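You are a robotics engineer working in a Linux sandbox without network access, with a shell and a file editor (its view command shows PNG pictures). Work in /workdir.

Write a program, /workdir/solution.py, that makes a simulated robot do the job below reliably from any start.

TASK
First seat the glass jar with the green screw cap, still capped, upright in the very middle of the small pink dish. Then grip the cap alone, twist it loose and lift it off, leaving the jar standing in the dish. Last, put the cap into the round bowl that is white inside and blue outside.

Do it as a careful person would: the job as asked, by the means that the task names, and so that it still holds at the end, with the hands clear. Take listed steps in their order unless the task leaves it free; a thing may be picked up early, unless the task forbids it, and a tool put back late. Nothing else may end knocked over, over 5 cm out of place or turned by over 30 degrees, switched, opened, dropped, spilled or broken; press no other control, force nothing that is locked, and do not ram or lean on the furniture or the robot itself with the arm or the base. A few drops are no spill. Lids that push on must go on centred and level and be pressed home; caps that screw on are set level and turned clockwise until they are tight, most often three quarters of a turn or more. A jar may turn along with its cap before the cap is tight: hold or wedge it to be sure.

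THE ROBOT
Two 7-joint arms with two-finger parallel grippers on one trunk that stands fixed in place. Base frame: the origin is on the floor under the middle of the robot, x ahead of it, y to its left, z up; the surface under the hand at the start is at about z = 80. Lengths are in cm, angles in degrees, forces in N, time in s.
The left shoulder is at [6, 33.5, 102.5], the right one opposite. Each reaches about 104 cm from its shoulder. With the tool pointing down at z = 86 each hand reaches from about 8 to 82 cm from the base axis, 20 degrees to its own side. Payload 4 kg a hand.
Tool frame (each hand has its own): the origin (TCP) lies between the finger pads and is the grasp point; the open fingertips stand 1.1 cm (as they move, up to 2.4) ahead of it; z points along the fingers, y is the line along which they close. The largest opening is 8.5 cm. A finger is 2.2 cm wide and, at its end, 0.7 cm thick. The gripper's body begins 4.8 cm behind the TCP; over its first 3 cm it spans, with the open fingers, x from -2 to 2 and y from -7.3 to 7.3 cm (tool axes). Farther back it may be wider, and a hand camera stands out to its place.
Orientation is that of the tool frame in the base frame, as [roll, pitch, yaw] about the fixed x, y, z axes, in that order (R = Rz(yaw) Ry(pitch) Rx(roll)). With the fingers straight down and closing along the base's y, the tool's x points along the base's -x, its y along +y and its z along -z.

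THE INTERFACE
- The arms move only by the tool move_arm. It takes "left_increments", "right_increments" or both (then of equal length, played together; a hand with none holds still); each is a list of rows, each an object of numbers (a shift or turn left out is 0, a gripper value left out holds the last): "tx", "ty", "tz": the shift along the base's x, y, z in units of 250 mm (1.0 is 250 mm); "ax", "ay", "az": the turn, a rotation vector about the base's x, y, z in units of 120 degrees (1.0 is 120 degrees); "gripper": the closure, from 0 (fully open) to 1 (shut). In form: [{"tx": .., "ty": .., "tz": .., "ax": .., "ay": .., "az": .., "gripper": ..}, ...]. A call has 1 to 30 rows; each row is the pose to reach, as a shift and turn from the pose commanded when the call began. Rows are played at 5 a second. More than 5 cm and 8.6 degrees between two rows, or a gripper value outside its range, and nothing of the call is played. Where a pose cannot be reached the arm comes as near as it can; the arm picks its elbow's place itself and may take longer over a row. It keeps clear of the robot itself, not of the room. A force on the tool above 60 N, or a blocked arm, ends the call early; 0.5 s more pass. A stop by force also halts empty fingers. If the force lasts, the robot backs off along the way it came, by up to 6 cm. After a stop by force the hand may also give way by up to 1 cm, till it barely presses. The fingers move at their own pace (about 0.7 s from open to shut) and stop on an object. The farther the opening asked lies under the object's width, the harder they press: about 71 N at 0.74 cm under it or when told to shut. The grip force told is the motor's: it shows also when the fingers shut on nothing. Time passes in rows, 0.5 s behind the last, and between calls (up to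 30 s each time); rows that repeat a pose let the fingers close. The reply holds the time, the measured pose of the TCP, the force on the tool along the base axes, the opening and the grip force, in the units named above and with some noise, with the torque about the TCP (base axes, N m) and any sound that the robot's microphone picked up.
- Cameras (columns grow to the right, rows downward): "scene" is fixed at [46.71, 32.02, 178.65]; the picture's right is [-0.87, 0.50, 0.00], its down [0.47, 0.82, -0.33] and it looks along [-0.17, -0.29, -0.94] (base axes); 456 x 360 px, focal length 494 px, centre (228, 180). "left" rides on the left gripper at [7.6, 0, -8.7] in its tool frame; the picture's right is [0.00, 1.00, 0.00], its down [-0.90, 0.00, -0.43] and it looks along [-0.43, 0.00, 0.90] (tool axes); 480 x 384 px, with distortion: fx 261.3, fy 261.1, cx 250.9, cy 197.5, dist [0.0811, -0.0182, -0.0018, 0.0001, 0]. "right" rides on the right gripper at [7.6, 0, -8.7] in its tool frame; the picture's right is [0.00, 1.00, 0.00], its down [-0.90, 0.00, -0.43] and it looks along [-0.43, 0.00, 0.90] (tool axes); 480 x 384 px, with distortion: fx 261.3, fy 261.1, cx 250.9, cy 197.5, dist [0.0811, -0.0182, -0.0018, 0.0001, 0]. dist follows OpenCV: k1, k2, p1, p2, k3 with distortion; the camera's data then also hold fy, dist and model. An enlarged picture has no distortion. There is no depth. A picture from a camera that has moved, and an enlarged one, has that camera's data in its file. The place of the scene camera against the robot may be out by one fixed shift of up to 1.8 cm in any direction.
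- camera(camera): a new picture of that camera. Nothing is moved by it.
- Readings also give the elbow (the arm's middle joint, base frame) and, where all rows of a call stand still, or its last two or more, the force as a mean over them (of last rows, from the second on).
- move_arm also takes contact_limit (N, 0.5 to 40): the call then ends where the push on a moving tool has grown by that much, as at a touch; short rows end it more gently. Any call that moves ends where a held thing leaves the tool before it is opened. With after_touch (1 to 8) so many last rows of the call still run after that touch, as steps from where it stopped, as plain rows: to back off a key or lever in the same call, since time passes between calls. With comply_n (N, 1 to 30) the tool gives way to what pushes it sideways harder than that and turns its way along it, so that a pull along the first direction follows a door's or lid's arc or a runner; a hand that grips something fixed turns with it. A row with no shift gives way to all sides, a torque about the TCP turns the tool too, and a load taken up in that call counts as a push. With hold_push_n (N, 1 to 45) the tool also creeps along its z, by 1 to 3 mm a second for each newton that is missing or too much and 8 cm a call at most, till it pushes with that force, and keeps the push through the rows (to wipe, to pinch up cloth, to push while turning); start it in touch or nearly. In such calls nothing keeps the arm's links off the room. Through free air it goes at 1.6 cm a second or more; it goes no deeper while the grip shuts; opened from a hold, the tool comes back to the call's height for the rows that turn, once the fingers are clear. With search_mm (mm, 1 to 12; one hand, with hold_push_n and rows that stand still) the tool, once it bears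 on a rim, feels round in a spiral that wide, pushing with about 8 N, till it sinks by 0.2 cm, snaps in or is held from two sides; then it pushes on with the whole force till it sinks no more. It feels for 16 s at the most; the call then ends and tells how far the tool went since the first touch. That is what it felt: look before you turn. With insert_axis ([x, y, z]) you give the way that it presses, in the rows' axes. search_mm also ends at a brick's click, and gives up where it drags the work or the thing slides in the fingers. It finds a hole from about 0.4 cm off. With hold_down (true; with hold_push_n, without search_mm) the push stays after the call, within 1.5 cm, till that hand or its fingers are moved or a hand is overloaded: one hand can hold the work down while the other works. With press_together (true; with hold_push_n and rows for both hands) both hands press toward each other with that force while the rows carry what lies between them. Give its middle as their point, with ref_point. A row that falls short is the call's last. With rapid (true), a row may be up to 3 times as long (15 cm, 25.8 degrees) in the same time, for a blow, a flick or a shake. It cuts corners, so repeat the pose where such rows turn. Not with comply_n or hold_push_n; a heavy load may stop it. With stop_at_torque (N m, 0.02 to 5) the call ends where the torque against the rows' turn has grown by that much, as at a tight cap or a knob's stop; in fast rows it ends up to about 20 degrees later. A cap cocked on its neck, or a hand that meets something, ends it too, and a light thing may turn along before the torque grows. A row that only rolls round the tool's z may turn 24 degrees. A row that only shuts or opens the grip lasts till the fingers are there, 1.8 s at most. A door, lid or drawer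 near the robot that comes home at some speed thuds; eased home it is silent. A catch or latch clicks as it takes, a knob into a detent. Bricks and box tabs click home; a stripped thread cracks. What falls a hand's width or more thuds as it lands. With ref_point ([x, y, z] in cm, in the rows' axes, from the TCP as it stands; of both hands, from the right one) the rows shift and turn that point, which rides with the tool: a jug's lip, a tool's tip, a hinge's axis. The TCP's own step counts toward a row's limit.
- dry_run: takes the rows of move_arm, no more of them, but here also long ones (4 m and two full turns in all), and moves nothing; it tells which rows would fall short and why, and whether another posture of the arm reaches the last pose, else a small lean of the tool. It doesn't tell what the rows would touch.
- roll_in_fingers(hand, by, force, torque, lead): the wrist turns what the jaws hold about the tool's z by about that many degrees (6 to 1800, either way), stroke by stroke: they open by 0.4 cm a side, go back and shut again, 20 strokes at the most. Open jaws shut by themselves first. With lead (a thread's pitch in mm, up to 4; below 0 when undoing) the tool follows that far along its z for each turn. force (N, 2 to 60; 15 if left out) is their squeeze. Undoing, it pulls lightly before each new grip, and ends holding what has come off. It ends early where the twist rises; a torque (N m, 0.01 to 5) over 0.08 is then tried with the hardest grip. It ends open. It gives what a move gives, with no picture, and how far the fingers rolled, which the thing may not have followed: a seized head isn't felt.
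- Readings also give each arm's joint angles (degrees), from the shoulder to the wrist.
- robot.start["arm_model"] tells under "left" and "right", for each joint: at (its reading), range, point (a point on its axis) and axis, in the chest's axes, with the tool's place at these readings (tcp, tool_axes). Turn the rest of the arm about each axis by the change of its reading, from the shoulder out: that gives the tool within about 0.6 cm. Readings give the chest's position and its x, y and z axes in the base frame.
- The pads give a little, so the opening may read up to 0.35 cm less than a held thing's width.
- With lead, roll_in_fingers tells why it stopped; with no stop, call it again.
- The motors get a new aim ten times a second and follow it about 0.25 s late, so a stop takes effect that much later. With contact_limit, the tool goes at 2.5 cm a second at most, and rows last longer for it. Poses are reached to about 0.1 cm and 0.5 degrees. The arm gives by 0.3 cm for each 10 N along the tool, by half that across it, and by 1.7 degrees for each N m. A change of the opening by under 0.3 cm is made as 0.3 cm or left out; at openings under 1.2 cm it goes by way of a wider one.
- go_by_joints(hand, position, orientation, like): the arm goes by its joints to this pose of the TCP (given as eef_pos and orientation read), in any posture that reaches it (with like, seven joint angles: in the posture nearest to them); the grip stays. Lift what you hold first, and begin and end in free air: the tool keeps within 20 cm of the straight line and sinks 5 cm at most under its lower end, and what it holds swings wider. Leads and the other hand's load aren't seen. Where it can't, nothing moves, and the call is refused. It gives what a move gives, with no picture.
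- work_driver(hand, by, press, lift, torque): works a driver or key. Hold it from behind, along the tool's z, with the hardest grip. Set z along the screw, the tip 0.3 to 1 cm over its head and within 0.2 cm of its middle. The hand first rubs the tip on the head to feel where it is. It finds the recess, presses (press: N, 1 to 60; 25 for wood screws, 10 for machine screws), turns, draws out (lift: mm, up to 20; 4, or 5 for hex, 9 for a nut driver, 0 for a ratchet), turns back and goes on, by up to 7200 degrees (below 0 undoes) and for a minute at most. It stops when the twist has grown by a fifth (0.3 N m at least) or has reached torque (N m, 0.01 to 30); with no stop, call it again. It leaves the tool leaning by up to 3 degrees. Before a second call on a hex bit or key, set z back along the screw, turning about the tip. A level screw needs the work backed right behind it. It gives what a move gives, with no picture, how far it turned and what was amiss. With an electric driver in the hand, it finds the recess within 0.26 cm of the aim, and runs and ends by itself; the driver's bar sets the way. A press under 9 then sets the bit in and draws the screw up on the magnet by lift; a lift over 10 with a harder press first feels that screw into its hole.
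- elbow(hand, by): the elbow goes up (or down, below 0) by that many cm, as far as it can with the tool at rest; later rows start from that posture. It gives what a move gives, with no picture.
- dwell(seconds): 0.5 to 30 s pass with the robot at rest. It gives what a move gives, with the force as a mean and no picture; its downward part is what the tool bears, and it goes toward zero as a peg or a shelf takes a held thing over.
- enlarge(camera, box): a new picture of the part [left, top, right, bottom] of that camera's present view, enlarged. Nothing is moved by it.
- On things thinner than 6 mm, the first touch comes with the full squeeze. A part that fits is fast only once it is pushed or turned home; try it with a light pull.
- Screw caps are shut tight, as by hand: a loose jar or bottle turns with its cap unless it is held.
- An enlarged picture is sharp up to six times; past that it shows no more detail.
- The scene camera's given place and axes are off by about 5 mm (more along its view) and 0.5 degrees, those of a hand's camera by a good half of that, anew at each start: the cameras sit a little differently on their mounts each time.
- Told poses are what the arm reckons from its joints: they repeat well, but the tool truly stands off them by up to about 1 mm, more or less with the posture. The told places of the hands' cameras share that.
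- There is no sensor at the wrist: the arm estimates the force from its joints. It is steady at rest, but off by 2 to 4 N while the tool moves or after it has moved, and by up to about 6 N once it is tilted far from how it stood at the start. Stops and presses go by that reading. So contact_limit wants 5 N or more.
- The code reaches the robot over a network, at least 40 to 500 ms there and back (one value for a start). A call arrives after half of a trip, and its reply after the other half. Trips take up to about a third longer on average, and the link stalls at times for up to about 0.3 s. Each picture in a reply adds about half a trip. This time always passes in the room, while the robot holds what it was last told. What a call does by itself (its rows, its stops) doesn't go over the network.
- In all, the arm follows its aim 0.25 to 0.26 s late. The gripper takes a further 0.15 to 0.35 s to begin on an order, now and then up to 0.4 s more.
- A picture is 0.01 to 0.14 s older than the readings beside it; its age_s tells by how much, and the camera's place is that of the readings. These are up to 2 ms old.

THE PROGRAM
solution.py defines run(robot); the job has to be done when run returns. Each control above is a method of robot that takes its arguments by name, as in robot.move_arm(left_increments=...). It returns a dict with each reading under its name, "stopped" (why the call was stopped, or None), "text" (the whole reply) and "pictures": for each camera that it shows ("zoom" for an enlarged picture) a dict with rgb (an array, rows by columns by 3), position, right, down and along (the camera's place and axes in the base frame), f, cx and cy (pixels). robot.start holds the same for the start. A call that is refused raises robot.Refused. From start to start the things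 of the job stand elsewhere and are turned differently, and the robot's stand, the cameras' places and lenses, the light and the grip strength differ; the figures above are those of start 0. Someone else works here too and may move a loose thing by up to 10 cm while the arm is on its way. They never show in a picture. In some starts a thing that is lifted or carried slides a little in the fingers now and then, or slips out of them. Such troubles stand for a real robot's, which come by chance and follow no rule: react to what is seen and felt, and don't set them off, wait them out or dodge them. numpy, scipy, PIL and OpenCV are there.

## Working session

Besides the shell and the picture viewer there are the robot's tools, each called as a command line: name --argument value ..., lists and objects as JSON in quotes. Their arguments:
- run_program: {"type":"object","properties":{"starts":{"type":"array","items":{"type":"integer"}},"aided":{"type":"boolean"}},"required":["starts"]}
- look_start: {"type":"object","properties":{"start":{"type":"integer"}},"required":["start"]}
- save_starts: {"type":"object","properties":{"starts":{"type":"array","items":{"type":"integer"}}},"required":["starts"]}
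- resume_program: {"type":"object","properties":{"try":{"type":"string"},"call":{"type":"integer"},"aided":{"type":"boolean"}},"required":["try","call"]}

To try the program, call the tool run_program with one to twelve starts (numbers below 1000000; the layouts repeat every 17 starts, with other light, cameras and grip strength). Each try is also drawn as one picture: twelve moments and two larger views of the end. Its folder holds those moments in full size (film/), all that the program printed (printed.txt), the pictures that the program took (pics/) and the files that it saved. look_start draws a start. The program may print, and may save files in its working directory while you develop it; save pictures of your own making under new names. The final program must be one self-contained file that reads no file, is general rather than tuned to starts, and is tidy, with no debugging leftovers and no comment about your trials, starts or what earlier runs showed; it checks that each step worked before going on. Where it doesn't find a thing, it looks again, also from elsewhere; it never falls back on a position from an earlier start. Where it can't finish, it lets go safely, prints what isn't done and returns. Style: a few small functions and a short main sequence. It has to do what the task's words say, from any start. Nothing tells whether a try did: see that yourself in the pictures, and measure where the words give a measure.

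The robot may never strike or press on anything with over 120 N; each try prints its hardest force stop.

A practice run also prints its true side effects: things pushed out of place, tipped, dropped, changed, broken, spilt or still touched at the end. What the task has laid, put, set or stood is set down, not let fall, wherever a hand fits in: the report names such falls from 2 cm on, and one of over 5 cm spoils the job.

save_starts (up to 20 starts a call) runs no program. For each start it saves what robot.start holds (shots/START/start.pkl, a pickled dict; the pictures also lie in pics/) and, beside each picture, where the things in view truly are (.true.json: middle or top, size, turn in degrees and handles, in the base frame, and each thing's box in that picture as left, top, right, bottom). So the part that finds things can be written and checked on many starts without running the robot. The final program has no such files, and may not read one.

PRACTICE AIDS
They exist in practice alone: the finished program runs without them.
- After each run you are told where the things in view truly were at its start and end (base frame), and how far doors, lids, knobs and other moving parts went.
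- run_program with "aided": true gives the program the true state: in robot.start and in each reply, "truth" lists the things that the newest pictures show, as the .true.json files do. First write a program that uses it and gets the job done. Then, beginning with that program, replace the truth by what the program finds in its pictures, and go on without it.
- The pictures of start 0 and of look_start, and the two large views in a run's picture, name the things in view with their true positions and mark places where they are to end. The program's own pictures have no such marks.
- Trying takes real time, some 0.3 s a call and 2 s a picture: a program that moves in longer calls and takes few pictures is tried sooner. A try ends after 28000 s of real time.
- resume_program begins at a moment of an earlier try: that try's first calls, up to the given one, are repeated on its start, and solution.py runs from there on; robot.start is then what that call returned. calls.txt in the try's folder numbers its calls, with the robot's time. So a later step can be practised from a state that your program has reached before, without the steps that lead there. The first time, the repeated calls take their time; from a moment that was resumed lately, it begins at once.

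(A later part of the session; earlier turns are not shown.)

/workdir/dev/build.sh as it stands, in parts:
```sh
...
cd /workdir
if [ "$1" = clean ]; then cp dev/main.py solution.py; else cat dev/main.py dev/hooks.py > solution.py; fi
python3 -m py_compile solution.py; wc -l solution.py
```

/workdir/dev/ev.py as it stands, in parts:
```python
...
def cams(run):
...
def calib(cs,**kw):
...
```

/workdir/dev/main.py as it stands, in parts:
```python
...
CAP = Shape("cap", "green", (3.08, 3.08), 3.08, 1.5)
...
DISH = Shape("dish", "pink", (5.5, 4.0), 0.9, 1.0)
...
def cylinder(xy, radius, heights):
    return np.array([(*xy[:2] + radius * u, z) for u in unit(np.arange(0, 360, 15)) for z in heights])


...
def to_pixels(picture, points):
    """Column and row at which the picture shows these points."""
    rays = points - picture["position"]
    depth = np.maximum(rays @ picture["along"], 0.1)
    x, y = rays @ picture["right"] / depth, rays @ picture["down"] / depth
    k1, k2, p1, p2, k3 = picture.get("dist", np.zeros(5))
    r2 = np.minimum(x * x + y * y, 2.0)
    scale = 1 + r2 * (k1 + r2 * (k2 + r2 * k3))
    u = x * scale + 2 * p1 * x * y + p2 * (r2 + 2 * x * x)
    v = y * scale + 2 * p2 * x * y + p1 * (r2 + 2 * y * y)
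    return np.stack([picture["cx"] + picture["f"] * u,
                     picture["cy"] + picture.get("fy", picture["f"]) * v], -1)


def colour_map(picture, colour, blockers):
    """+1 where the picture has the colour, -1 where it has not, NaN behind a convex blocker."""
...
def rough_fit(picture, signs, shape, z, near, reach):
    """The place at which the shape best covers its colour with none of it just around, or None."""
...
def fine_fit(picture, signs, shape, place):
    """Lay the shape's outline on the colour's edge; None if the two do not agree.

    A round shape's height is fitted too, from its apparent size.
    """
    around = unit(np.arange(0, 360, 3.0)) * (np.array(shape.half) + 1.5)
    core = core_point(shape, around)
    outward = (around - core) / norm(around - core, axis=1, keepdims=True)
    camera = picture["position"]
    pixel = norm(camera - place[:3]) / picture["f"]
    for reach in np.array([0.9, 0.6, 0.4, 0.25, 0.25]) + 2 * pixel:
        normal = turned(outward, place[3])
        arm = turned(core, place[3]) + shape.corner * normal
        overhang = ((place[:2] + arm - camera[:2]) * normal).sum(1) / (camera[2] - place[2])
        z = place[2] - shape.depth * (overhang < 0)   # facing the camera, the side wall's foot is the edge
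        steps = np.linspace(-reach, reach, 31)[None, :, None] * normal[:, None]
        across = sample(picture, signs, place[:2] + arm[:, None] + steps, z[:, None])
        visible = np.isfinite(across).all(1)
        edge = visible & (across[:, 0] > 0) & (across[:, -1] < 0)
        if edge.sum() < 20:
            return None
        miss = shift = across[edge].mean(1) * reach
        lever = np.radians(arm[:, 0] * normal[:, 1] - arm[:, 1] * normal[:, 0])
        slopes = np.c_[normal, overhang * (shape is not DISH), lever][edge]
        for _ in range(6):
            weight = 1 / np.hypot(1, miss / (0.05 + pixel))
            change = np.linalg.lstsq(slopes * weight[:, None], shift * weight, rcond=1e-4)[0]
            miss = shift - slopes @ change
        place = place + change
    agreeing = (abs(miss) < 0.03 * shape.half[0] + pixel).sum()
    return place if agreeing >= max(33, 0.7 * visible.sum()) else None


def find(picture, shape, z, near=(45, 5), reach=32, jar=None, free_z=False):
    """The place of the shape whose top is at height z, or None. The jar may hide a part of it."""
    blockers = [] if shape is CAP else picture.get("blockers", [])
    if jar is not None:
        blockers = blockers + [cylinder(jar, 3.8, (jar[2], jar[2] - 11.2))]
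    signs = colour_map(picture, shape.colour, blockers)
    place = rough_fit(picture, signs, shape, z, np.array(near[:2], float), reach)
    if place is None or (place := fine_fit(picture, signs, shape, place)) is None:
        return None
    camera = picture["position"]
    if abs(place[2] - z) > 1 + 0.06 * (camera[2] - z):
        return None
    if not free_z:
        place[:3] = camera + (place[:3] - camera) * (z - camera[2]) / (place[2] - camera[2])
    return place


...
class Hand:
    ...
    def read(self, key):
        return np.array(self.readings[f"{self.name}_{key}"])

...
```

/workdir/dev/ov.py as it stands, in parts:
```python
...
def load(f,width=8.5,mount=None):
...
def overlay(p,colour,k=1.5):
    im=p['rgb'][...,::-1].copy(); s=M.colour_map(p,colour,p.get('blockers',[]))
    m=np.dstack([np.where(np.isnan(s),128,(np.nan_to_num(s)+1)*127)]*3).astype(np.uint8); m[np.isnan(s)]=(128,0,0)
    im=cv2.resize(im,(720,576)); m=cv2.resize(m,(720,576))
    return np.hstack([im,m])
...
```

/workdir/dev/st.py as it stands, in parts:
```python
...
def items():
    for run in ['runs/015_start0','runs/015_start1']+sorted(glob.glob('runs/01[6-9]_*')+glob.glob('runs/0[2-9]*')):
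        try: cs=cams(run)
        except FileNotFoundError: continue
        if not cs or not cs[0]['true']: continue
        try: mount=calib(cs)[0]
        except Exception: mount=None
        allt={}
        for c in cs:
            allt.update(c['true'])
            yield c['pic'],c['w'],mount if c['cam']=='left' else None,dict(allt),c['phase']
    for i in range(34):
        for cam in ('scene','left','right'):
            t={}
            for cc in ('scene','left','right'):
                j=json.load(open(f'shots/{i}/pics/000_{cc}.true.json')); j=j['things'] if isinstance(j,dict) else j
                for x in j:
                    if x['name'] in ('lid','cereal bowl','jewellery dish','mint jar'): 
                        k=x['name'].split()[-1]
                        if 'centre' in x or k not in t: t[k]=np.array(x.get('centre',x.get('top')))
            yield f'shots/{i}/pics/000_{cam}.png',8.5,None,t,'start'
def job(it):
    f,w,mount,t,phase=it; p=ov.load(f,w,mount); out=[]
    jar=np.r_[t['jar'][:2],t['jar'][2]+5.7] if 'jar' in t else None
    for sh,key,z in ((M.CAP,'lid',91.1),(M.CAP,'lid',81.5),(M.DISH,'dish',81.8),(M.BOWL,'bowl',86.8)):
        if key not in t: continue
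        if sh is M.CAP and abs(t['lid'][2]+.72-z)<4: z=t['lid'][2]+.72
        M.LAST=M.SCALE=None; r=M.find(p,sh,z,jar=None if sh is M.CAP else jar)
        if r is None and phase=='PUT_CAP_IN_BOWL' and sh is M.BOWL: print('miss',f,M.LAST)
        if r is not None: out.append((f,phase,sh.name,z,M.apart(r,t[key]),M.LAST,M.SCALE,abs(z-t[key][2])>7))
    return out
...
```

run_program --starts '[3,5,6,7]' --aided true

```text
start 3: the program ran to its end; ended at 227 s after 109 calls; force stops 0; side effects: none; picture: runs/018_start3/film.png
truly, at the start (base frame, cm): mint jar middle [44.8, 13.7, 85.4], turned 43.0 degrees; jewellery dish top [26.2, 22.1, 80.3], turned -172.0 degrees; lid middle [44.8, 13.7, 90.4], turned 43.0 degrees; cereal bowl top [50.4, -10.0, 80.8], turned 180.0 degrees; calculator divide key middle [38.7, 32.9, 82.4], slid to -0.0 (shut 0.0, open 0.2); calculator nine key middle [38.7, 36.3, 82.4], slid to -0.0 (shut 0.0, open 0.2); calculator times key middle [35.5, 32.9, 82.4], slid to -0.0 (shut 0.0, open 0.2); calculator eight key middle [38.7, 39.7, 82.4], slid to -0.0 (shut 0.0, open 0.2); calculator six key middle [35.5, 36.3, 82.4], slid to -0.0 (shut 0.0, open 0.2); calculator five key middle [35.5, 39.7, 82.4], slid to -0.0 (shut 0.0, open 0.2); calculator minus key middle [32.3, 32.9, 82.4], slid to -0.0 (shut 0.0, open 0.2); calculator middle [37.0, 38.0, 81.1], turned -90.0 degrees; calculator seven key middle [38.7, 43.1, 82.4], slid to -0.0 (shut 0.0, open 0.2); calculator three key middle [32.3, 36.3, 82.4], slid to -0.0 (shut 0.0, open 0.2); calculator two key middle [32.3, 39.7, 82.4], slid to -0.0 (shut 0.0, open 0.2); calculator four key middle [35.5, 43.1, 82.4], slid to -0.0 (shut 0.0, open 0.2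)
truly, at the end (base frame, cm): mint jar middle [25.9, 22.0, 85.8], turned 51.0 degrees; lid middle [50.5, -9.9, 81.5], turned 24.0 degrees; cereal bowl top [50.4, -10.0, 80.8], turned -180.0 degrees; arcade game middle [42.5, -42.0, 101.3], turned -90.0 degrees; arcade game right button middle [33.5, -36.5, 88.2], slid to -0.0 (shut 0.0, open 0.3); arcade game left button middle [33.5, -32.0, 88.2], slid to -0.0 (shut 0.0, open 0.3); arcade game start button middle [33.5, -44.0, 88.2], slid to -0.0 (shut 0.0, open 0.3); arcade game fire button middle [33.5, -51.5, 88.2], slid to -0.0 (shut 0.0, open 0.3); calculator clear key middle [29.1, 43.1, 82.4], slid to -0.0 (shut 0.0, open 0.2); calculator zero key middle [29.1, 39.7, 82.4], slid to -0.0 (shut 0.0, open 0.2); calculator equals key middle [29.1, 36.3, 82.4], slid to -0.0 (shut 0.0, open 0.2); calculator one key middle [32.3, 43.1, 82.4], slid to -0.0 (shut 0.0, open 0.2); calculator two key middle [32.3, 39.7, 82.4], slid to -0.0 (shut 0.0, open 0.2); calculator three key middle [32.3, 36.3, 82.4], slid to -0.0 (shut 0.0, open 0.2); calculator plus key middle [29.1, 32.9, 82.4], slid to -0.0 (shut 0.0, open 0.2); arcade game switch middle [27.0, -52.0, 83.7], turned to -0.0 degrees (shut 0.0, open 50.0)
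truly, parts that move: calculator divide key slides from 0 (shut) to 2 (open) mm: -0 at the start, -0 to -0 on the way, -0 at the end; calculator nine key slides from 0 (shut) to 2 (open) mm: -0 at the start, -0 to -0 on the way, -0 at the end; calculator times key slides from 0 (shut) to 2 (open) mm: -0 at the start, -0 to -0 on the way, -0 at the end; calculator eight key slides from 0 (shut) to 2 (open) mm: -0 at the start, -0 to -0 on the way, -0 at the end; calculator six key slides from 0 (shut) to 2 (open) mm: -0 at the start, -0 to -0 on the way, -0 at the end; calculator five key slides from 0 (shut) to 2 (open) mm: -0 at the start, -0 to -0 on the way, -0 at the end; calculator minus key slides from 0 (shut) to 2 (open) mm: -0 at the start, -0 to -0 on the way, -0 at the end; calculator seven key slides from 0 (shut) to 2 (open) mm: -0 at the start, -0 to -0 on the way, -0 at the end
Done: the open jar stands in the dish and its cap lies in the bowl.

start 5: the program ran to its end; ended at 196 s after 97 calls; force stops 0; side effects: none; picture: runs/018_start5/film.png
truly, at the start (base frame, cm): mint jar middle [47.9, 7.2, 85.4], turned 65.0 degrees; jewellery dish top [53.6, 19.2, 80.3], turned 86.0 degrees; lid middle [47.9, 7.2, 90.4], turned 65.0 degrees; cereal bowl top [36.7, -7.9, 80.8], turned 8.0 degrees; arcade game left button middle [38.5, -27.0, 88.2], slid to -0.0 (shut 0.0, open 0.3); arcade game middle [47.5, -37.0, 101.3], turned -90.0 degrees; arcade game right button middle [38.5, -31.5, 88.2], slid to -0.0 (shut 0.0, open 0.3); cereal bowl middle [36.7, -7.9, 83.4], turned 8.0 degrees; arcade game start button middle [38.5, -39.0, 88.2], slid to -0.0 (shut 0.0, open 0.3); calculator minus key middle [37.3, 37.9,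 82.4], slid to -0.0 (shut 0.0, open 0.2); calculator times key middle [40.5, 37.9, 82.4], slid to -0.0 (shut 0.0, open 0.2); calculator plus key middle [34.1, 37.9, 82.4], slid to -0.0 (shut 0.0, open 0.2); calculator divide key middle [43.7, 37.9, 82.4], slid to -0.0 (shut 0.0, open 0.2); calculator three key middle [37.3, 41.3, 82.4], slid to -0.0 (shut 0.0, open 0.2); calculator six key middle [40.5, 41.3, 82.4], slid to -0.0 (shut 0.0, open 0.2); calculator equals key middle [34.1, 41.3, 82.4], slid to -0.0 (shut 0.0, open 0.2)
truly, at the end (base frame, cm): mint jar middle [53.6, 19.3, 85.8], turned -130.0 degrees; lid middle [53.6, 19.3, 90.8], turned -130.0 degrees; cereal bowl top [36.7, -7.9, 80.8], turned 8.0 degrees; arcade game start button middle [38.5, -39.0, 88.2], slid to -0.0 (shut 0.0, open 0.3); arcade game right button middle [38.5, -31.5, 88.2], slid to -0.0 (shut 0.0, open 0.3); arcade game middle [47.5, -37.0, 101.3], turned -90.0 degrees; arcade game fire button middle [38.5, -46.5, 88.2], slid to -0.0 (shut 0.0, open 0.3); arcade game left button middle [38.5, -27.0, 88.2], slid to -0.0 (shut 0.0, open 0.3); arcade game switch middle [32.0, -47.0, 83.7], turned to -0.0 degrees (shut 0.0, open 50.0); calculator equals key middle [34.1, 41.3, 82.4], slid to -0.0 (shut 0.0, open 0.2); calculator plus key middle [34.1, 37.9, 82.4], slid to -0.0 (shut 0.0, open 0.2); calculator three key middle [37.3, 41.3, 82.4], slid to -0.0 (shut 0.0, open 0.2); calculator two key middle [37.3, 44.7, 82.4], slid to -0.0 (shut 0.0, open 0.2); calculator minus key middle [37.3, 37.9, 82.4], slid to -0.0 (shut 0.0, open 0.2); calculator six key middle [40.5, 41.3, 82.4], slid to -0.0 (shut 0.0, open 0.2); calculator five key middle [40.5, 44.7, 82.4], slid to -0.0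 (shut 0.0, open 0.2)
truly, parts that move: arcade game left button slides from 0 (shut) to 3 (open) mm: -0 at the start, -0 to -0 on the way, -0 at the end; arcade game right button slides from 0 (shut) to 3 (open) mm: -0 at the start, -0 to -0 on the way, -0 at the end; arcade game start button slides from 0 (shut) to 3 (open) mm: -0 at the start, -0 to -0 on the way, -0 at the end; calculator minus key slides from 0 (shut) to 2 (open) mm: -0 at the start, -0 to -0 on the way, -0 at the end; calculator times key slides from 0 (shut) to 2 (open) mm: -0 at the start, -0 to -0 on the way, -0 at the end; calculator plus key slides from 0 (shut) to 2 (open) mm: -0 at the start, -0 to -0 on the way, -0 at the end; calculator divide key slides from 0 (shut) to 2 (open) mm: -0 at the start, -0 to -0 on the way, -0 at the end; calculator three key slides from 0 (shut) to 2 (open) mm: -0 at the start, -0 to -0 on the way, -0 at the end
Trying again: the cap is not where it was expected
Not done: the cap is not where it was expected

start 6: the program ran to its end; ended at 347 s after 209 calls; force stops 0; side effects: none; picture: runs/018_start6/film.png
truly, at the start (base frame, cm): mint jar middle [35.8, 6.8, 85.4], turned 29.0 degrees; jewellery dish top [64.7, 27.0, 80.3], turned -143.0 degrees; lid middle [35.8, 6.8, 90.4], turned 29.0 degrees; cereal bowl top [53.3, -8.2, 80.8], turned 54.0 degrees; cereal bowl middle [53.3, -8.2, 83.4], turned 54.0 degrees; arcade game left button middle [43.5, -27.0, 88.2], slid to -0.0 (shut 0.0, open 0.3); calculator times key middle [45.5, 37.9, 82.4], slid to -0.0 (shut 0.0, open 0.2); calculator divide key middle [48.7, 37.9, 82.4], slid to -0.0 (shut 0.0, open 0.2); calculator minus key middle [42.3, 37.9, 82.4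], slid to -0.0 (shut 0.0, open 0.2); calculator plus key middle [39.1, 37.9, 82.4], slid to -0.0 (shut 0.0, open 0.2); calculator six key middle [45.5, 41.3, 82.4], slid to -0.0 (shut 0.0, open 0.2); calculator nine key middle [48.7, 41.3, 82.4], slid to -0.0 (shut 0.0, open 0.2); calculator three key middle [42.3, 41.3, 82.4], slid to -0.0 (shut 0.0, open 0.2); calculator equals key middle [39.1, 41.3, 82.4], slid to -0.0 (shut 0.0, open 0.2); arcade game right button middle [43.5, -31.5, 88.2], slid to -0.0 (shut 0.0, open 0.3); calculator five key middle [45.5, 44.7, 82.4], slid to -0.0 (shut 0.0, open 0.2)
truly, at the end (base frame, cm): mint jar middle [36.1, 6.2, 85.4], turned 26.0 degrees; jewellery dish top [64.7, 27.0, 80.3], turned -143.0 degrees; lid middle [36.1, 6.2, 90.4], turned 27.0 degrees; cereal bowl top [53.3, -8.2, 80.8], turned 54.0 degrees; cereal bowl middle [53.3, -8.2, 83.4], turned 54.0 degrees; arcade game right button middle [43.5, -31.5, 88.2], slid to -0.0 (shut 0.0, open 0.3); arcade game left button middle [43.5, -27.0, 88.2], slid to -0.0 (shut 0.0, open 0.3); arcade game switch middle [37.0, -47.0, 83.7], turned to -0.0 degrees (shut 0.0, open 50.0); arcade game middle [52.5, -37.0, 101.3], turned -90.0 degrees; calculator plus key middle [39.1, 37.9, 82.4], slid to -0.0 (shut 0.0, open 0.2); calculator minus key middle [42.3, 37.9, 82.4], slid to -0.0 (shut 0.0, open 0.2); calculator times key middle [45.5, 37.9, 82.4], slid to -0.0 (shut 0.0, open 0.2); calculator divide key middle [48.7, 37.9, 82.4], slid to -0.0 (shut 0.0, open 0.2); calculator equals key middle [39.1, 41.3, 82.4], slid to -0.0 (shut 0.0, open 0.2); calculator three key middle [42.3, 41.3, 82.4], slid to -0.0 (shut 0.0, open 0.2); calculator six key middle [45.5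, 41.3, 82.4], slid to -0.0 (shut 0.0, open 0.2)
truly, parts that move: arcade game left button slides from 0 (shut) to 3 (open) mm: -0 at the start, -0 to -0 on the way, -0 at the end; calculator times key slides from 0 (shut) to 2 (open) mm: -0 at the start, -0 to -0 on the way, -0 at the end; calculator divide key slides from 0 (shut) to 2 (open) mm: -0 at the start, -0 to -0 on the way, -0 at the end; calculator minus key slides from 0 (shut) to 2 (open) mm: -0 at the start, -0 to -0 on the way, -0 at the end; calculator plus key slides from 0 (shut) to 2 (open) mm: -0 at the start, -0 to -0 on the way, -0 at the end; calculator six key slides from 0 (shut) to 2 (open) mm: -0 at the start, -0 to -0 on the way, -0 at the end; calculator nine key slides from 0 (shut) to 2 (open) mm: -0 at the start, -0 to -0 on the way, -0 at the end; calculator three key slides from 0 (shut) to 2 (open) mm: -0 at the start, -0 to -0 on the way, -0 at the end
Trying again: the dish is not where it was expected
Trying again: the dish is not where it was expected
Trying again: the dish is not where it was expected
Trying again: the dish is not where it was expected
Trying again: the dish is not where it was expected
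Trying again: the dish is not where it was expected
Trying again: the dish is not where it was expected
Not done: the dish is not where it was expected

start 7: the program ran to its end; ended at 233 s after 109 calls; force stops 0; side effects: none; picture: runs/018_start7/film.png
truly, at the start (base frame, cm): mint jar middle [25.7, -12.1, 85.4], turned 116.0 degrees; jewellery dish top [38.8, 16.9, 80.3], turned -47.0 degrees; lid middle [25.7, -12.1, 90.4], turned 116.0 degrees; cereal bowl top [45.6, -11.0, 80.8], turned -117.0 degrees; arcade game left button middle [33.5, -32.0, 88.2], slid to -0.0 (shut 0.0, open 0.3); arcade game right button middle [33.5, -36.5, 88.2], slid to -0.0 (shut 0.0, open 0.3); cereal bowl middle [45.6, -11.0, 83.4], turned -117.0 degrees; arcade game middle [42.5, -42.0, 101.3], turned -90.0 degrees; jewellery dish middle [38.8, 16.9, 80.9], turned -47.0 degrees; arcade game start button middle [33.5, -44.0, 88.2], slid to -0.0 (shut 0.0, open 0.3); arcade game fire button middle [33.5, -51.5, 88.2], slid to -0.0 (shut 0.0, open 0.3); calculator divide key middle [38.7, 32.9, 82.4], slid to -0.0 (shut 0.0, open 0.2); calculator times key middle [35.5, 32.9, 82.4], slid to -0.0 (shut 0.0, open 0.2); calculator minus key middle [32.3, 32.9, 82.4], slid to -0.0 (shut 0.0, open 0.2); calculator nine key middle [38.7, 36.3, 82.4], slid to -0.0 (shut 0.0, open 0.2); calculator plus key middle [29.1, 32.9, 82.4], slid to -0.0 (shut 0.0, open 0.2)
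truly, at the end (base frame, cm): mint jar middle [38.8, 16.8, 85.8], turned -144.0 degrees; lid middle [46.0, -10.9, 81.5], turned 162.0 degrees; cereal bowl top [45.7, -10.8, 80.8], turned -117.0 degrees; arcade game middle [42.5, -42.0, 101.3], turned -90.0 degrees; arcade game right button middle [33.5, -36.5, 88.2], slid to -0.0 (shut 0.0, open 0.3); arcade game left button middle [33.5, -32.0, 88.2], slid to -0.0 (shut 0.0, open 0.3); arcade game start button middle [33.5, -44.0, 88.2], slid to -0.0 (shut 0.0, open 0.3); arcade game fire button middle [33.5, -51.5, 88.2], slid to -0.0 (shut 0.0, open 0.3); calculator equals key middle [29.1, 36.3, 82.4], slid to -0.0 (shut 0.0, open 0.2); calculator two key middle [32.3, 39.7, 82.4], slid to -0.0 (shut 0.0, open 0.2); calculator three key middle [32.3, 36.3, 82.4], slid to -0.0 (shut 0.0, open 0.2); calculator plus key middle [29.1, 32.9, 82.4], slid to -0.0 (shut 0.0, open 0.2); arcade game switch middle [27.0, -52.0, 83.7], turned to -0.0 degrees (shut 0.0, open 50.0); calculator four key middle [35.5, 43.1, 82.4], slid to -0.0 (shut 0.0, open 0.2); calculator five key middle [35.5, 39.7, 82.4], slid to -0.0 (shut 0.0, open 0.2); calculator minus key middle [32.3, 32.9, 82.4], slid to -0.0 (shut 0.0, open 0.2)
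truly, parts that move: arcade game left button slides from 0 (shut) to 3 (open) mm: -0 at the start, -0 to -0 on the way, -0 at the end; arcade game right button slides from 0 (shut) to 3 (open) mm: -0 at the start, -0 to -0 on the way, -0 at the end; arcade game start button slides from 0 (shut) to 3 (open) mm: -0 at the start, -0 to -0 on the way, -0 at the end; arcade game fire button slides from 0 (shut) to 3 (open) mm: -0 at the start, -0 to -0 on the way, -0 at the end; calculator divide key slides from 0 (shut) to 2 (open) mm: -0 at the start, -0 to -0 on the way, -0 at the end; calculator times key slides from 0 (shut) to 2 (open) mm: -0 at the start, -0 to -0 on the way, -0 at the end; calculator minus key slides from 0 (shut) to 2 (open) mm: -0 at the start, -0 to -0 on the way, -0 at the end; calculator nine key slides from 0 (shut) to 2 (open) mm: -0 at the start, -0 to -0 on the way, -0 at the end
Done: the open jar stands in the dish and its cap lies in the bowl.
```

```bash
cd /workdir; python3 dev/sum.py 018 | cut -c1-200 | uniq; grep -A8 "^HOLD_JAR" runs/018_start5/log.txt | head -9 | cut -c1-170; grep -B4 -A1 "find dish 81.8 -> None" runs/018_start6/log.txt | head -7 | cut -c1-170; grep -v "find\|^[A-Z]" runs/018_start3/log.txt | awk '/cam/{print $1,$2,$3,$5,$6,$7,$8,$9, $19,$20,$21,$22}' | tail -12
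```

```text
018_start3 calls 109 t 227.0 low [92.77, 91.83] | none: bowl@SEARCH bowl@SEARCH bowl@SEARCH
      hold left -100
018_start5 calls 97 t 195.7 low [91.8, 91.79] | none: cap@HOLD_J cap@SEARCH cap@HOLD_J
      hold right 44
      #46 !! hold_jar the cap is not where it was expected
      hold right 44
      #88 !! hold_jar the cap is not where it was expected
018_start6 calls 209 t 347.2 low [] | none: dish@SEARCH dish@CARRY dish@SEARCH dish@CARRY dish@SEARCH dish@CARRY dish@SEARCH dish@CARRY dish@SEARCH dish@CARRY dish@SEARCH dish@CARRY dish@SEARCH dish@C
      #32 !! centre_over_dish the dish is not where it was expected
      #36 touch SEAT_JAR z91.4
      #56 !! centre_over_dish the dish is not where it was expected
      #60 touch SEAT_JAR z91.4
      #80 !! centre_over_dish the dish is not where it was expected
      #84 touch SEAT_JAR z91.4
      #104 !! centre_over_dish the dish is not where it was expected
      #109 touch SEAT_JAR z91.5
      #129 !! centre_over_dish the dish is not where it was expected
      #133 touch SEAT_JAR z91.4
      #153 !! centre_over_dish the dish is not where it was expected
      #157 touch SEAT_JAR z91.4
      #177 !! centre_over_dish the dish is not where it was expected
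      #181 touch SEAT_JAR z91.5
      #201 !! centre_over_dish the dish is not where it was expected
      #205 touch CARRY z91.4
018_start7 calls 109 t 233.2 low [91.88] | none: bowl@SEARCH bowl@SEARCH
      hold left -78
HOLD_JAR right [53.6  19.32 91.5   0.  ] 44
  #44 move r 8 t 81.3 [43.82, 9.81, 106.67] [179.3, -70.1, 44.7] F [-1.6, -0.2, -0.2] Tz -0.25 w 8.52 q [50, 15, -4, 131, -16, -37, 11] e [13, -25, 143]  
  #45 cam right TRUE jar [53.6, 19.3, 85.8] y148.0 t0 | lid [53.6, 19.3, 90.8] y148.0 t0 | dish [53.6, 19.2, 80.9] y86.0 t0 | bowl [36.7, -7.9, 83.4] y8.0 t0
     find cap 91.5 -> [53.61 19.65 91.5  -0.  ]
  #46 move r 5 t 89.5 [47.83, 13.75, 88.81] [-179.3, -70.0, 43.4] F [-1.0, 0.7, -0.2] Tz -0.35 w 8.52 q [49, 48, -3, 127, -8, -66, 3] e [27, -10, 131]  
  #47 cam right TRUE jar [53.6, 19.3, 85.8] y148.0 t0 | lid [53.6, 19.3, 90.8] y148.0 t0 | dish [53.6, 19.2, 80.9] y86.0 t0 | bowl [36.7, -7.9, 83.4] y8.0 t0
     find cap 91.5 -> None
!! SETBACK in hold_jar the cap is not where it was expected
  #48 move l 1 t 90.3 [24.15, 41.92, 116.03] [-179.9, 0.4, 24.7] F [2.0, -0.1, -0.7] Tz -0.01 w 8.48 q [-20, -15, 4, 98, 1, 97, 0] e [-4, 30, 143]  
  #17 cam left TRUE jar [35.8, 6.8, 85.4] y29.0 t0 | lid [35.8, 6.8, 90.4] y29.0 t0 | bowl [53.3, -8.2, 83.4] y54.0 t0
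     find cap 91.1 -> [35.71  6.68 91.1  -0.  ]
SEARCH left dish 81.8
  #18 cam left TRUE jar [35.8, 6.8, 85.4] y29.0 t0 | lid [35.8, 6.8, 90.4] y29.0 t0 | bowl [53.3, -8.2, 83.4] y54.0 t0
     find dish 81.8 -> None
  #19 cam scene TRUE jar [35.8, 6.8, 85.4] y29.0 t0 | lid [35.8, 6.8, 90.4] y29.0 t0 | bowl [53.3, -8.2, 83.4] y54.0 t0
--
#39 cam left jar [26.0, 22.1, 85.8] y52.0 dish [26.2, 22.0, 80.9]
#41 cam left jar [26.0, 22.1, 85.8] y52.0 dish [26.2, 22.0, 80.9]
#42 cam scene jar [26.0, 22.1, 85.8] y52.0 dish [26.2, 22.0, 80.9]
#49 cam left jar [26.0, 22.1, 85.8] y52.0    
#51 cam left jar [26.0, 22.1, 85.8] y52.0 dish [26.2, 22.0, 80.9]
#57 cam right jar [25.9, 22.0, 85.8] y51.0 dish [26.2, 22.0, 80.9]
#92 cam right jar [25.9, 22.0, 85.8] y51.0 dish [26.2, 22.0, 80.9]
#93 cam scene jar [25.9, 22.0, 85.8] y51.0 dish [26.2, 22.0, 80.9]
#96 cam right jar [25.9, 22.0, 85.8] y51.0 bowl [50.4, -10.0, 83.4]
#98 cam right jar [25.9, 22.0, 85.8] y51.0 bowl [50.4, -10.0, 83.4]
#104 cam right jar [25.9, 22.0, 85.8] y51.0 bowl [50.4, -10.0, 83.4]
#106 cam right jar [25.9, 22.0, 85.8] y51.0 dish [26.2, 22.0, 80.9]
```

```bash
cd /workdir; cat > dev/pic.py <<'E'
"""pic.py RUN call colour [RUN call colour ...] -> overlay of the picture taken in that call"""
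from ev import *
import cv2
a=sys.argv[1:]; ims=[]
for k in range(0,len(a),3):
    c=[c for c in cams('/workdir/runs/'+a[k]) if c['n']==int(a[k+1])][0]; print(c['pic'],c['w'],c['true'])
    ims.append(ov.overlay(ov.load(c['pic'],c['w']),a[k+2]))
cv2.imwrite('/workdir/dev/a.png',cv2.resize(np.vstack(ims),None,fx=.75,fy=.75,interpolation=cv2.INTER_AREA))
E
sed -n '/#30 /,/#34 /p' runs/018_start6/log.txt | cut -c1-150; python3 dev/pic.py 018_start5 47 green 018_start6 33 pink
```

```text
  #30 move l 4 t 44.7 [35.75, 6.75, 94.82] [179.7, -0.6, 179.6] F [-0.4, 0.2, -4.2] Tz -0.06 w 6.03 q [170, -38, 102, 105, 40, 71, 100] e [32, 36, 136
  #31 move l 20 t 49.4 [56.56, 20.55, 94.64] [179.9, -0.1, -153.4] F [-1.4, -0.2, -2.9] Tz -0.04 w 6.03 q [158, -48, 113, 81, 44, 80, 108] e [35, 43, 
  #32 move l 7 t 51.5 [63.84, 25.33, 94.66] [180.0, 0.2, -143.5] F [-0.9, -1.1, -3.2] Tz -0.05 w 6.03 q [160, -54, 118, 65, 46, 85, 110] e [38, 43, 12
  #33 cam left TRUE jar [63.9, 25.5, 88.7] y65.0 t1 | lid [63.9, 25.4, 93.7] y65.0 t1 | dish [64.7, 27.0, 80.9] y-143.0 t0
     find cap 94.36 -> [63.75 25.28 94.62 -0.  ]
     find dish 81.8 -> None
!! SETBACK in centre_over_dish the dish is not where it was expected
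CARRY left [  35.71    6.68   94.7  -180.     90.  ] [53.85 -8.3  86.8  -0.  ]
  #34 move l 20 t 56.7 [43.06, 11.54, 94.75] [180.0, 0.0, -170.7] F [0.9, -0.5, -3.9] Tz -0.01 w 6.03 q [163, -40, 106, 100, 41, 72, 103] e [32, 40, 1
/workdir/runs/018_start5/pics/059_right.png 8.52 {'jar': array([53.6, 19.3, 85.8]), 'lid': array([53.6, 19.3, 90.8]), 'dish': array([53.6, 19.2, 80.9]), 'bowl': array([36.7, -7.9, 83.4])}
/workdir/runs/018_start6/pics/040_left.png 6.03 {'jar': array([63.9, 25.5, 88.7]), 'lid': array([63.9, 25.4, 93.7]), 'dish': array([64.7, 27. , 80.9])}
```

View /workdir/dev/a.png

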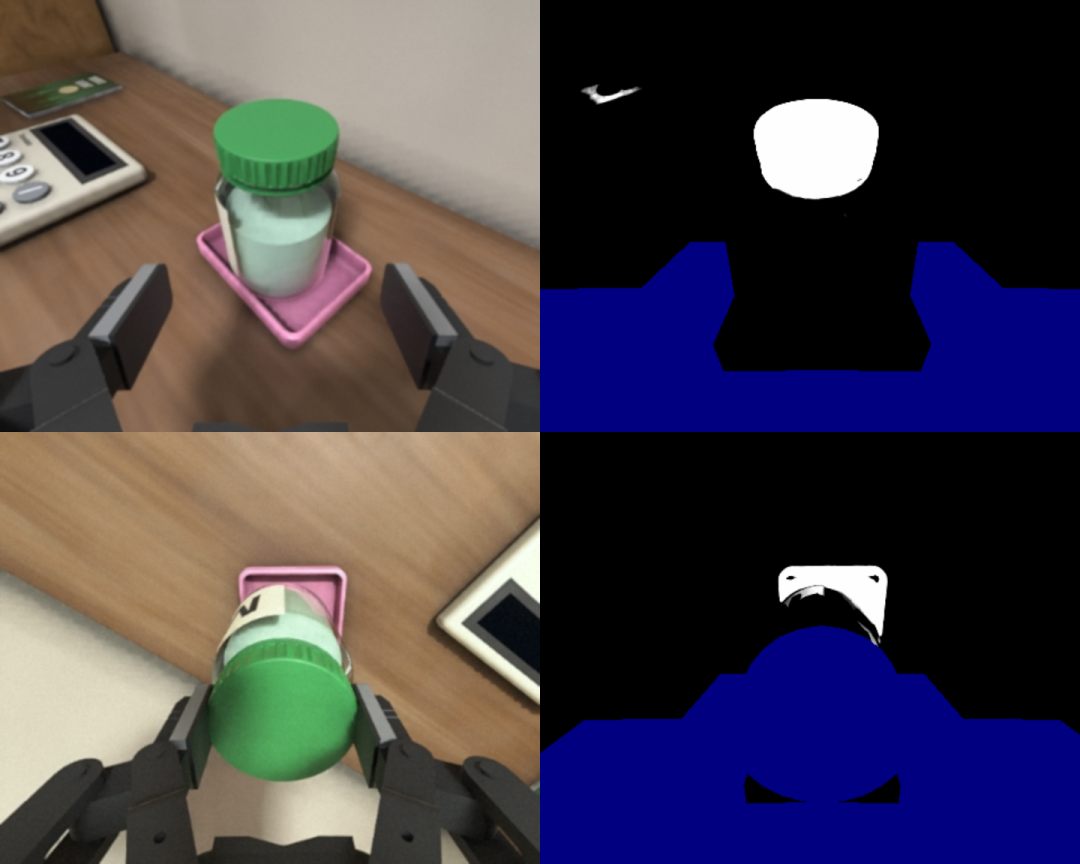

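```bash
cd /workdir; python3 - <<'E'
import pickle,numpy as np
for i in range(34):
    s=pickle.load(open(f'shots/{i}/start.pkl','rb'))
    print(i,*[(np.round(s[h+'_eef_pos']).astype(int).tolist(),np.round(s[h+'_joint angles']).astype(int).tolist()) for h in ('left','right')]) if i<19 else 0
E
grep "move l" runs/018_start6/log.txt | head -14 | sed 's/F \[.*w / /' | cut -c1-170
```

```text
0 ([46, 51, 107], [-2, 19, 31, 81, -10, 83, -147]) ([38, 1, 105], [48, 22, 2, 78, -1, 80, 134])
1 ([47, 27, 110], [-33, 26, -66, 78, 24, 90, 149]) ([42, -18, 109], [-16, 18, -53, 85, 14, 84, 143])
2 ([41, 21, 112], [-16, 11, -42, 83, 7, 89, 154]) ([45, -11, 113], [17, 20, -20, 68, 7, 93, 144])
3 ([44, 32, 111], [-36, 14, -50, 83, 11, 88, 168]) ([37, -7, 114], [40, 13, 0, 74, 0, 94, 140])
4 ([43, 15, 106], [8, 16, -23, 87, 6, 78, 148]) ([41, -21, 109], [-34, 21, -73, 89, 20, 85, 140])
5 ([38, 26, 115], [1, 2, -12, 86, 0, 92, 167]) ([44, -14, 111], [3, 18, -33, 76, 10, 88, 144])
6 ([46, 30, 108], [130, -38, 85, 89, 38, 93, 137]) ([45, -9, 106], [19, 22, -20, 77, 7, 82, 142])
7 ([46, 7, 110], [24, 23, -16, 68, 6, 90, 141]) ([33, -18, 107], [23, 1, -6, 101, 0, 78, 151])
8 ([43, 17, 113], [-7, 16, -41, 76, 10, 92, 147]) ([33, -18, 109], [28, 0, -1, 98, 0, 82, 151])
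9 ([47, 27, 105], [-9, 16, -23, 87, 7, 78, 166]) ([42, -18, 114], [-6, 14, -39, 76, 9, 92, 149])
10 ([43, 17, 108], [-11, 18, -48, 85, 14, 82, 143]) ([44, -15, 114], [3, 17, -34, 71, 10, 94, 145])
11 ([43, 33, 110], [-55, 35, -96, 87, 35, 96, 142]) ([45, -7, 110], [25, 23, -13, 68, 5, 90, 142])
12 ([48, 41, 105], [11, 17, 29, 87, -8, 78, -161]) ([45, -10, 106], [15, 22, -25, 78, 9, 82, 141])
13 ([44, 13, 109], [6, 19, -32, 78, 10, 86, 143]) ([39, -24, 115], [-45, 26, -95, 83, 27, 99, 134])
14 ([44, 14, 108], [0, 19, -37, 82, 11, 83, 143]) ([42, -20, 108], [-25, 18, -61, 88, 16, 83, 143])
15 ([41, 20, 115], [1, 10, -23, 78, 4, 94, 156]) ([43, -17, 107], [-11, 17, -46, 86, 12, 81, 144])
16 ([44, 14, 108], [-2, 20, -41, 81, 13, 84, 141]) ([39, -24, 115], [-44, 20, -85, 81, 20, 96, 142])
17 ([47, 47, 111], [9, 18, 40, 77, -11, 89, -150]) ([38, -1, 106], [46, 20, 0, 80, 0, 80, 135])
18 ([41, 21, 114], [-5, 10, -30, 80, 5, 91, 156]) ([43, -16, 105], [-8, 19, -44, 88, 13, 78, 143])
  #3 move l 1 t 10.2 [45.51, 29.75, 107.55] [-180.0, 0.1, 180.0]  8.53 q [130, -38, 85, 89, 38, 93, 137] e [23, 52, 136]  
  #4 move l 8 t 13.3 [30.06, 5.05, 111.97] [-179.9, 0.1, -179.9]  8.53 q [167, -22, 94, 87, 22, 92, 108] e [21, 35, 142]  
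  #6 move l 5 t 15.4 [35.18, 6.53, 96.97] [-180.0, -0.1, 180.0]  8.53 q [170, -33, 104, 104, 34, 71, 104] e [29, 36, 138]  
  #8 move l 14 t 20.0 [35.24, 12.64, 97.04] [179.9, -0.1, -90.1]  8.53 q [163, -19, 117, 110, 20, 62, 36] e [19, 36, 142]  
  #10 move l 2 t 21.4 [35.21, 12.62, 102.99] [-179.9, -0.1, -90.1]  8.53 q [157, -14, 113, 102, 14, 72, 42] e [16, 35, 143]  
  #12 move l 13 t 25.0 [35.21, 15.59, 103.04] [-179.9, 0.5, 179.9]  8.53 q [144, -31, 83, 105, 32, 80, 112] e [24, 45, 139]  
  #14 move l 3 t 26.8 [35.21, 6.58, 102.96] [179.7, -0.2, -179.9]  8.53 q [167, -33, 97, 96, 33, 82, 105] e [28, 37, 138]  
  #16 move l 3 t 28.4 [30.05, 5.09, 112.06] [-179.9, 0.1, -179.9]  8.53 q [167, -25, 90, 86, 25, 93, 104] e [23, 36, 141]  
  #21 move l 3 t 32.4 [35.66, 6.63, 102.86] [179.9, -0.3, -180.0]  8.53 q [167, -33, 97, 96, 33, 82, 105] e [28, 37, 138]  
  #23 move l 1 t 33.6 [35.75, 6.7, 102.94] [180.0, -0.1, -179.9]  8.53 q [167, -33, 97, 96, 33, 82, 106] e [28, 37, 138]  
  #24 move l 2 t 36.7 [35.79, 6.7, 97.12] [-179.8, -0.5, -179.9]  8.53 q [169, -36, 101, 103, 37, 73, 102] e [30, 36, 137]  
  #26 move l 1 t 37.9 [35.77, 6.74, 97.11] [-180.0, -0.1, -179.9]  8.53 q [169, -36, 101, 103, 37, 73, 102] e [30, 36, 137]  
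  #27 move l 2 t 40.8 [35.75, 6.71, 91.42] [179.9, -0.2, 179.6]  8.53 q [172, -40, 106, 109, 43, 66, 98] e [33, 35, 135]  
  #29 move l 1 t 43.2 [35.7, 6.79, 91.36] [-179.8, -0.4, 179.6]  6.03 q [172, -40, 106, 109, 43, 66, 98] e [33, 36, 135]  
```

```bash
cd /workdir; python3 - <<'E'
s=open('dev/main.py').read()
def rep(a,b):
    global s
    assert s.count(a)==1,(a,s.count(a)); s=s.replace(a,b)
rep('blockers = [] if shape is CAP else','blockers = [] if shape.colour == "green" else')
rep("    return place if agreeing >= max(33, 0.7 * visible.sum()) else None","    global LAST; LAST = (int(agreeing), int(visible.sum()), place.round(2))\n    return place if agreeing >= max(24 if shape is DISH else 34, 0.7 * visible.sum()) else None")
open('dev/main.py','w').write(s)
E
cat > dev/ev5.py <<'E'
from ev import *
for run in sorted(glob.glob('runs/01[5-9]_*')):
    if '017' in run: continue
    for c in cams(run):
        if c['phase']=='HOLD_JAR' and 'lid' in c['true']:
            p=ov.load(c['pic']); o=[]
            for d in (1.5,1.85,2.1):
                M.LAST=None; r=M.find(p,M.CAP._replace(depth=d),91.5,c['true']['lid'],12); o.append((r is not None,M.LAST and (M.LAST[0],float(M.LAST[2][2]))))
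            print(run[5:],c['n'],round(p['position'][2]),o)
c=[c for c in cams('runs/018_start6') if c['n']==33][0]; p=ov.load(c['pic'],6.0); print(M.find(p,M.DISH,81.8,(63.8,25.3),12,jar=np.array([63.75,25.28,94.6])),M.LAST)
E
python3 dev/ev5.py; grep -h -B1 "elbo" runs/018_start[37]/log.txt runs/016_start1?/log.txt | grep -v "^PUT\|^--" | sed 's/F \[.*w / /' | cut -c1-150
```

```text
015_start0 44 99 [(True, (94, 91.44)), (True, (120, 91.22)), (True, (120, 91.05))]
015_start1 43 99 [(True, (106, 91.6)), (True, (117, 91.39)), (True, (109, 91.27))]
016_start10 46 113 [(True, (106, 91.71)), (True, (106, 91.47)), (True, (107, 91.33))]
016_start10 48 99 [(True, (112, 91.49)), (True, (117, 91.28)), (True, (98, 91.21))]
016_start13 45 113 [(True, (120, 92.18)), (True, (120, 91.91)), (True, (120, 91.72))]
016_start13 47 99 [(True, (105, 92.23)), (True, (107, 92.07)), (True, (104, 92.0))]
016_start2 95 113 [(True, (120, 91.89)), (True, (120, 91.61)), (True, (120, 91.41))]
016_start2 97 99 [(True, (88, 91.79)), (True, (120, 91.57)), (True, (120, 91.42))]
016_start3 136 113 [(True, (120, 91.78)), (True, (120, 91.51)), (True, (120, 91.32))]
016_start3 138 99 [(True, (107, 91.89)), (True, (111, 91.75)), (True, (107, 91.63))]
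018_start3 49 117 [(True, (120, 91.27)), (True, (120, 90.83)), (True, (120, 90.51))]
018_start3 51 99 [(True, (104, 91.28)), (True, (109, 91.1)), (True, (110, 90.97))]
018_start5 45 117 [(True, (114, 92.72)), (True, (114, 92.29)), (True, (114, 91.99))]
018_start5 47 99 [(False, (83, 92.16)), (True, (120, 91.94)), (True, (120, 91.79))]
018_start5 87 117 [(True, (114, 92.76)), (True, (115, 92.31)), (True, (114, 92.0))]
018_start5 89 99 [(False, (81, 92.12)), (True, (120, 91.94)), (True, (120, 91.79))]
018_start7 47 117 [(True, (103, 91.82)), (True, (104, 91.51)), (True, (105, 91.27))]
018_start7 49 99 [(True, (90, 91.15)), (True, (102, 91.07)), (True, (104, 90.98))]
[64.56 26.71 81.8  36.62] (43, 43, array([64.56, 26.71, 81.8 , 36.62]))
  #55 move r 10 t 111.3 [25.93, 22.06, 102.98] [-179.8, -0.1, 80.1]  8.51 q [58, 43, -30, 50, 20, 91, -1] e [22, -9, 133]  
  #56 elbo r 0 t 112.6 [25.97, 22.03, 102.99] [-179.8, -0.2, 80.0]  8.51 q [61, 42, -23, 51, 15, 89, 2] e [20, -9, 134]  
  #91 elbo r 0 t 188.4 [25.92, 22.08, 95.75] [180.0, -0.1, 80.1]  6.07 q [65, 42, -10, 62, 7, 77, 6] e [18, -8, 134]  
  #53 move r 13 t 115.5 [38.76, 16.74, 103.04] [-179.8, -0.1, 102.2]  8.53 q [42, 47, -41, 46, 29, 94, 31] e [29, -13, 131]  
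  #54 elbo r 0 t 117.1 [38.81, 16.66, 103.02] [-180.0, -0.3, 102.1]  8.53 q [47, 44, -24, 48, 16, 91, 37] e [26, -12, 133]  
  #89 elbo r 0 t 192.5 [38.85, 16.77, 95.77] [-179.7, 0.0, 101.8]  6.08 q [50, 44, -13, 58, 9, 79, 40] e [25, -11, 133]  
  #52 move r 12 t 99.6 [32.69, 20.65, 103.15] [-179.9, -0.3, 92.0]  8.52 q [-99, -51, -115, 45, -46, 101, 52] e [10, 0, 128]  
  #53 elbo r 0 t 101.8 [32.67, 20.64, 103.19] [180.0, -0.4, 92.0]  8.52 q [-110, -43, -157, 46, -16, 92, 39] e [14, -5, 133]  
  #86 elbo r 0 t 169.3 [32.68, 20.66, 95.78] [180.0, -0.1, 127.8]  6.12 q [-108, -45, -155, 57, -18, 81, 77] e [14, -4, 132]  
  #51 move r 16 t 103.4 [55.91, 9.9, 103.06] [-179.7, -0.3, 113.9]  8.52 q [-138, -60, -145, 12, -32, 110, 80] e [32, -7, 124]  
  #52 elbo r 0 t 105.3 [55.96, 9.86, 103.02] [-179.8, -0.3, 113.8]  8.52 q [-138, -59, -149, 13, -29, 109, 79] e [32, -8, 124]  
  #85 elbo r 0 t 177.5 [55.97, 9.88, 95.83] [-179.9, -0.2, 150.3]  6.12 q [-135, -56, -153, 34, -22, 93, 119] e [29, -7, 126]  
```

```bash
cd /workdir; grep mount runs/018_start6/log.txt; cat > dev/ev6.py <<'E'
from ev import *
cs=cams('runs/018_start6'); mount=calib(cs)[0]; print(mount)
for c in cs:
    if c['phase']=='CARRY':
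        p=ov.load(c['pic'],6.03,mount); jar=M.find(p,M.CAP,94.36,p['tcp'],12,free_z=True)
        signs=M.colour_map(p,'pink',p['blockers']+[M.cylinder(jar,3.8,(jar[2],jar[2]-11.2))])
        r=M.rough_fit(p,signs,M.DISH,81.8,np.array([63.84,25.33]),12); M.LAST=None
        print(c['n'],jar,r,M.fine_fit(p,signs,M.DISH,r),M.LAST)
E
python3 dev/ev6.py
```

```text
     mount [ 0.02  0.03 -0.66] [-0.04 -0.25  0.1 ]
[ 0.02  0.03 -0.66 -0.04 -0.25  0.09]
33 [63.75 25.28 94.62 -0.  ] [64.59 26.83 81.8  36.  ] None None
57 [63.73 25.34 94.5  -0.  ] [64.59 26.83 81.8  36.  ] [64.62 26.94 81.8  36.79] (37, 37, array([64.62, 26.94, 81.8 , 36.79]))
81 [63.83 25.37 94.51 -0.  ] [64.59 26.83 81.8  36.  ] None None
105 [63.75 25.27 94.48 -0.  ] [64.59 26.83 81.8  36.  ] None None
130 [63.71 25.25 94.52 -0.  ] [64.59 26.83 81.8  36.  ] None None
154 [63.7  25.34 94.61 -0.  ] [64.59 26.83 81.8  36.  ] None None
178 [63.76 25.32 94.46 -0.  ] [64.59 26.83 81.8  36.  ] None None
202 [63.69 25.32 94.51 -0.  ] [64.59 26.83 81.8  36.  ] None None
```

```bash
cd /workdir; python3 - <<'E'
s=open('dev/main.py').read()
def rep(a,b):
    global s
    assert s.count(a)==1,(a,s.count(a)); s=s.replace(a,b)
rep('[0.9, 0.6, 0.4, 0.25, 0.25]','[0.7, 0.5, 0.4, 0.25, 0.25]')
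rep('if edge.sum() < 20:','if edge.sum() < 12:')
open('dev/main.py','w').write(s)
s=open('dev/st.py').read()
s=s.replace("M.LAST,M.SCALE,","M.LAST[:2],M.LAST[2][2]-z,").replace("M.LAST=M.SCALE=None","M.LAST=None").replace("        except FileNotFoundError: continue","        except FileNotFoundError: continue\n        if '017' in run: continue\n        if '018_start6' in run: cs=cs[:30]")
open('dev/st.py','w').write(s)
E
python3 dev/ev6.py; python3 dev/st.py 2>&1 | sed 's/np.int64//g; s/np.float64//g' | cut -c1-200 | grep -v "   low"
```

```text
[ 0.02  0.03 -0.66 -0.04 -0.25  0.09]
33 [63.75 25.28 94.62 -0.  ] [64.59 26.83 81.8  36.  ] [64.62 26.92 81.8  36.48] (43, 43, array([64.62, 26.92, 81.8 , 36.48]))
57 [63.73 25.34 94.5  -0.  ] [64.59 26.83 81.8  36.  ] [64.62 26.94 81.8  36.79] (37, 37, array([64.62, 26.94, 81.8 , 36.79]))
81 [63.83 25.37 94.51 -0.  ] [64.59 26.83 81.8  36.  ] [64.63 26.95 81.8  36.71] (43, 43, array([64.63, 26.95, 81.8 , 36.71]))
105 [63.75 25.27 94.48 -0.  ] [64.59 26.83 81.8  36.  ] None None
130 [63.71 25.25 94.52 -0.  ] [64.59 26.83 81.8  36.  ] None None
154 [63.7  25.34 94.61 -0.  ] [64.59 26.83 81.8  36.  ] [64.62 26.95 81.8  36.88] (36, 36, array([64.62, 26.95, 81.8 , 36.88]))
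178 [63.76 25.32 94.46 -0.  ] [64.59 26.83 81.8  36.  ] [64.62 26.93 81.8  36.75] (38, 38, array([64.62, 26.93, 81.8 , 36.75]))
202 [63.69 25.32 94.51 -0.  ] [64.59 26.83 81.8  36.  ] [64.6  26.94 81.8  36.64] (36, 36, array([64.6 , 26.94, 81.8 , 36.64]))
cap 340 agree pct [ 39.    54.78  88.95 103.9  117.   120.  ] scale [-5.14 -1.26  0.13  3.1   4.44] err [0.1  0.77 1.48 2.1 ]
   nbad 0 ratio [0.71 0.79 0.87 0.9 ]
dish 283 agree pct [27. 31. 37. 41. 50. 71.] scale [0. 0. 0. 0. 0.] err [0.22 1.11 1.95 2.59]
   nbad 0 ratio [0.72 0.76 0.81 0.86]
bowl 165 agree pct [ 34.   35.   39.4  44.   70.  102. ] scale [-2.33 -1.13  0.58  1.38  1.67] err [0.47 1.01 1.96 2.1 ]
   nbad 0 ratio [0.72 0.73 0.81 0.89]
[('s/015_start0/pics/106_left', (70, 70), (0.11)), ('s/015_start0/pics/113_left', (107, 107), (0.07)), ('/015_start1/pics/102_right', (67, 77), (0.56)), ('/015_start1/pics/104_right', (71, 71), (0.6))
```

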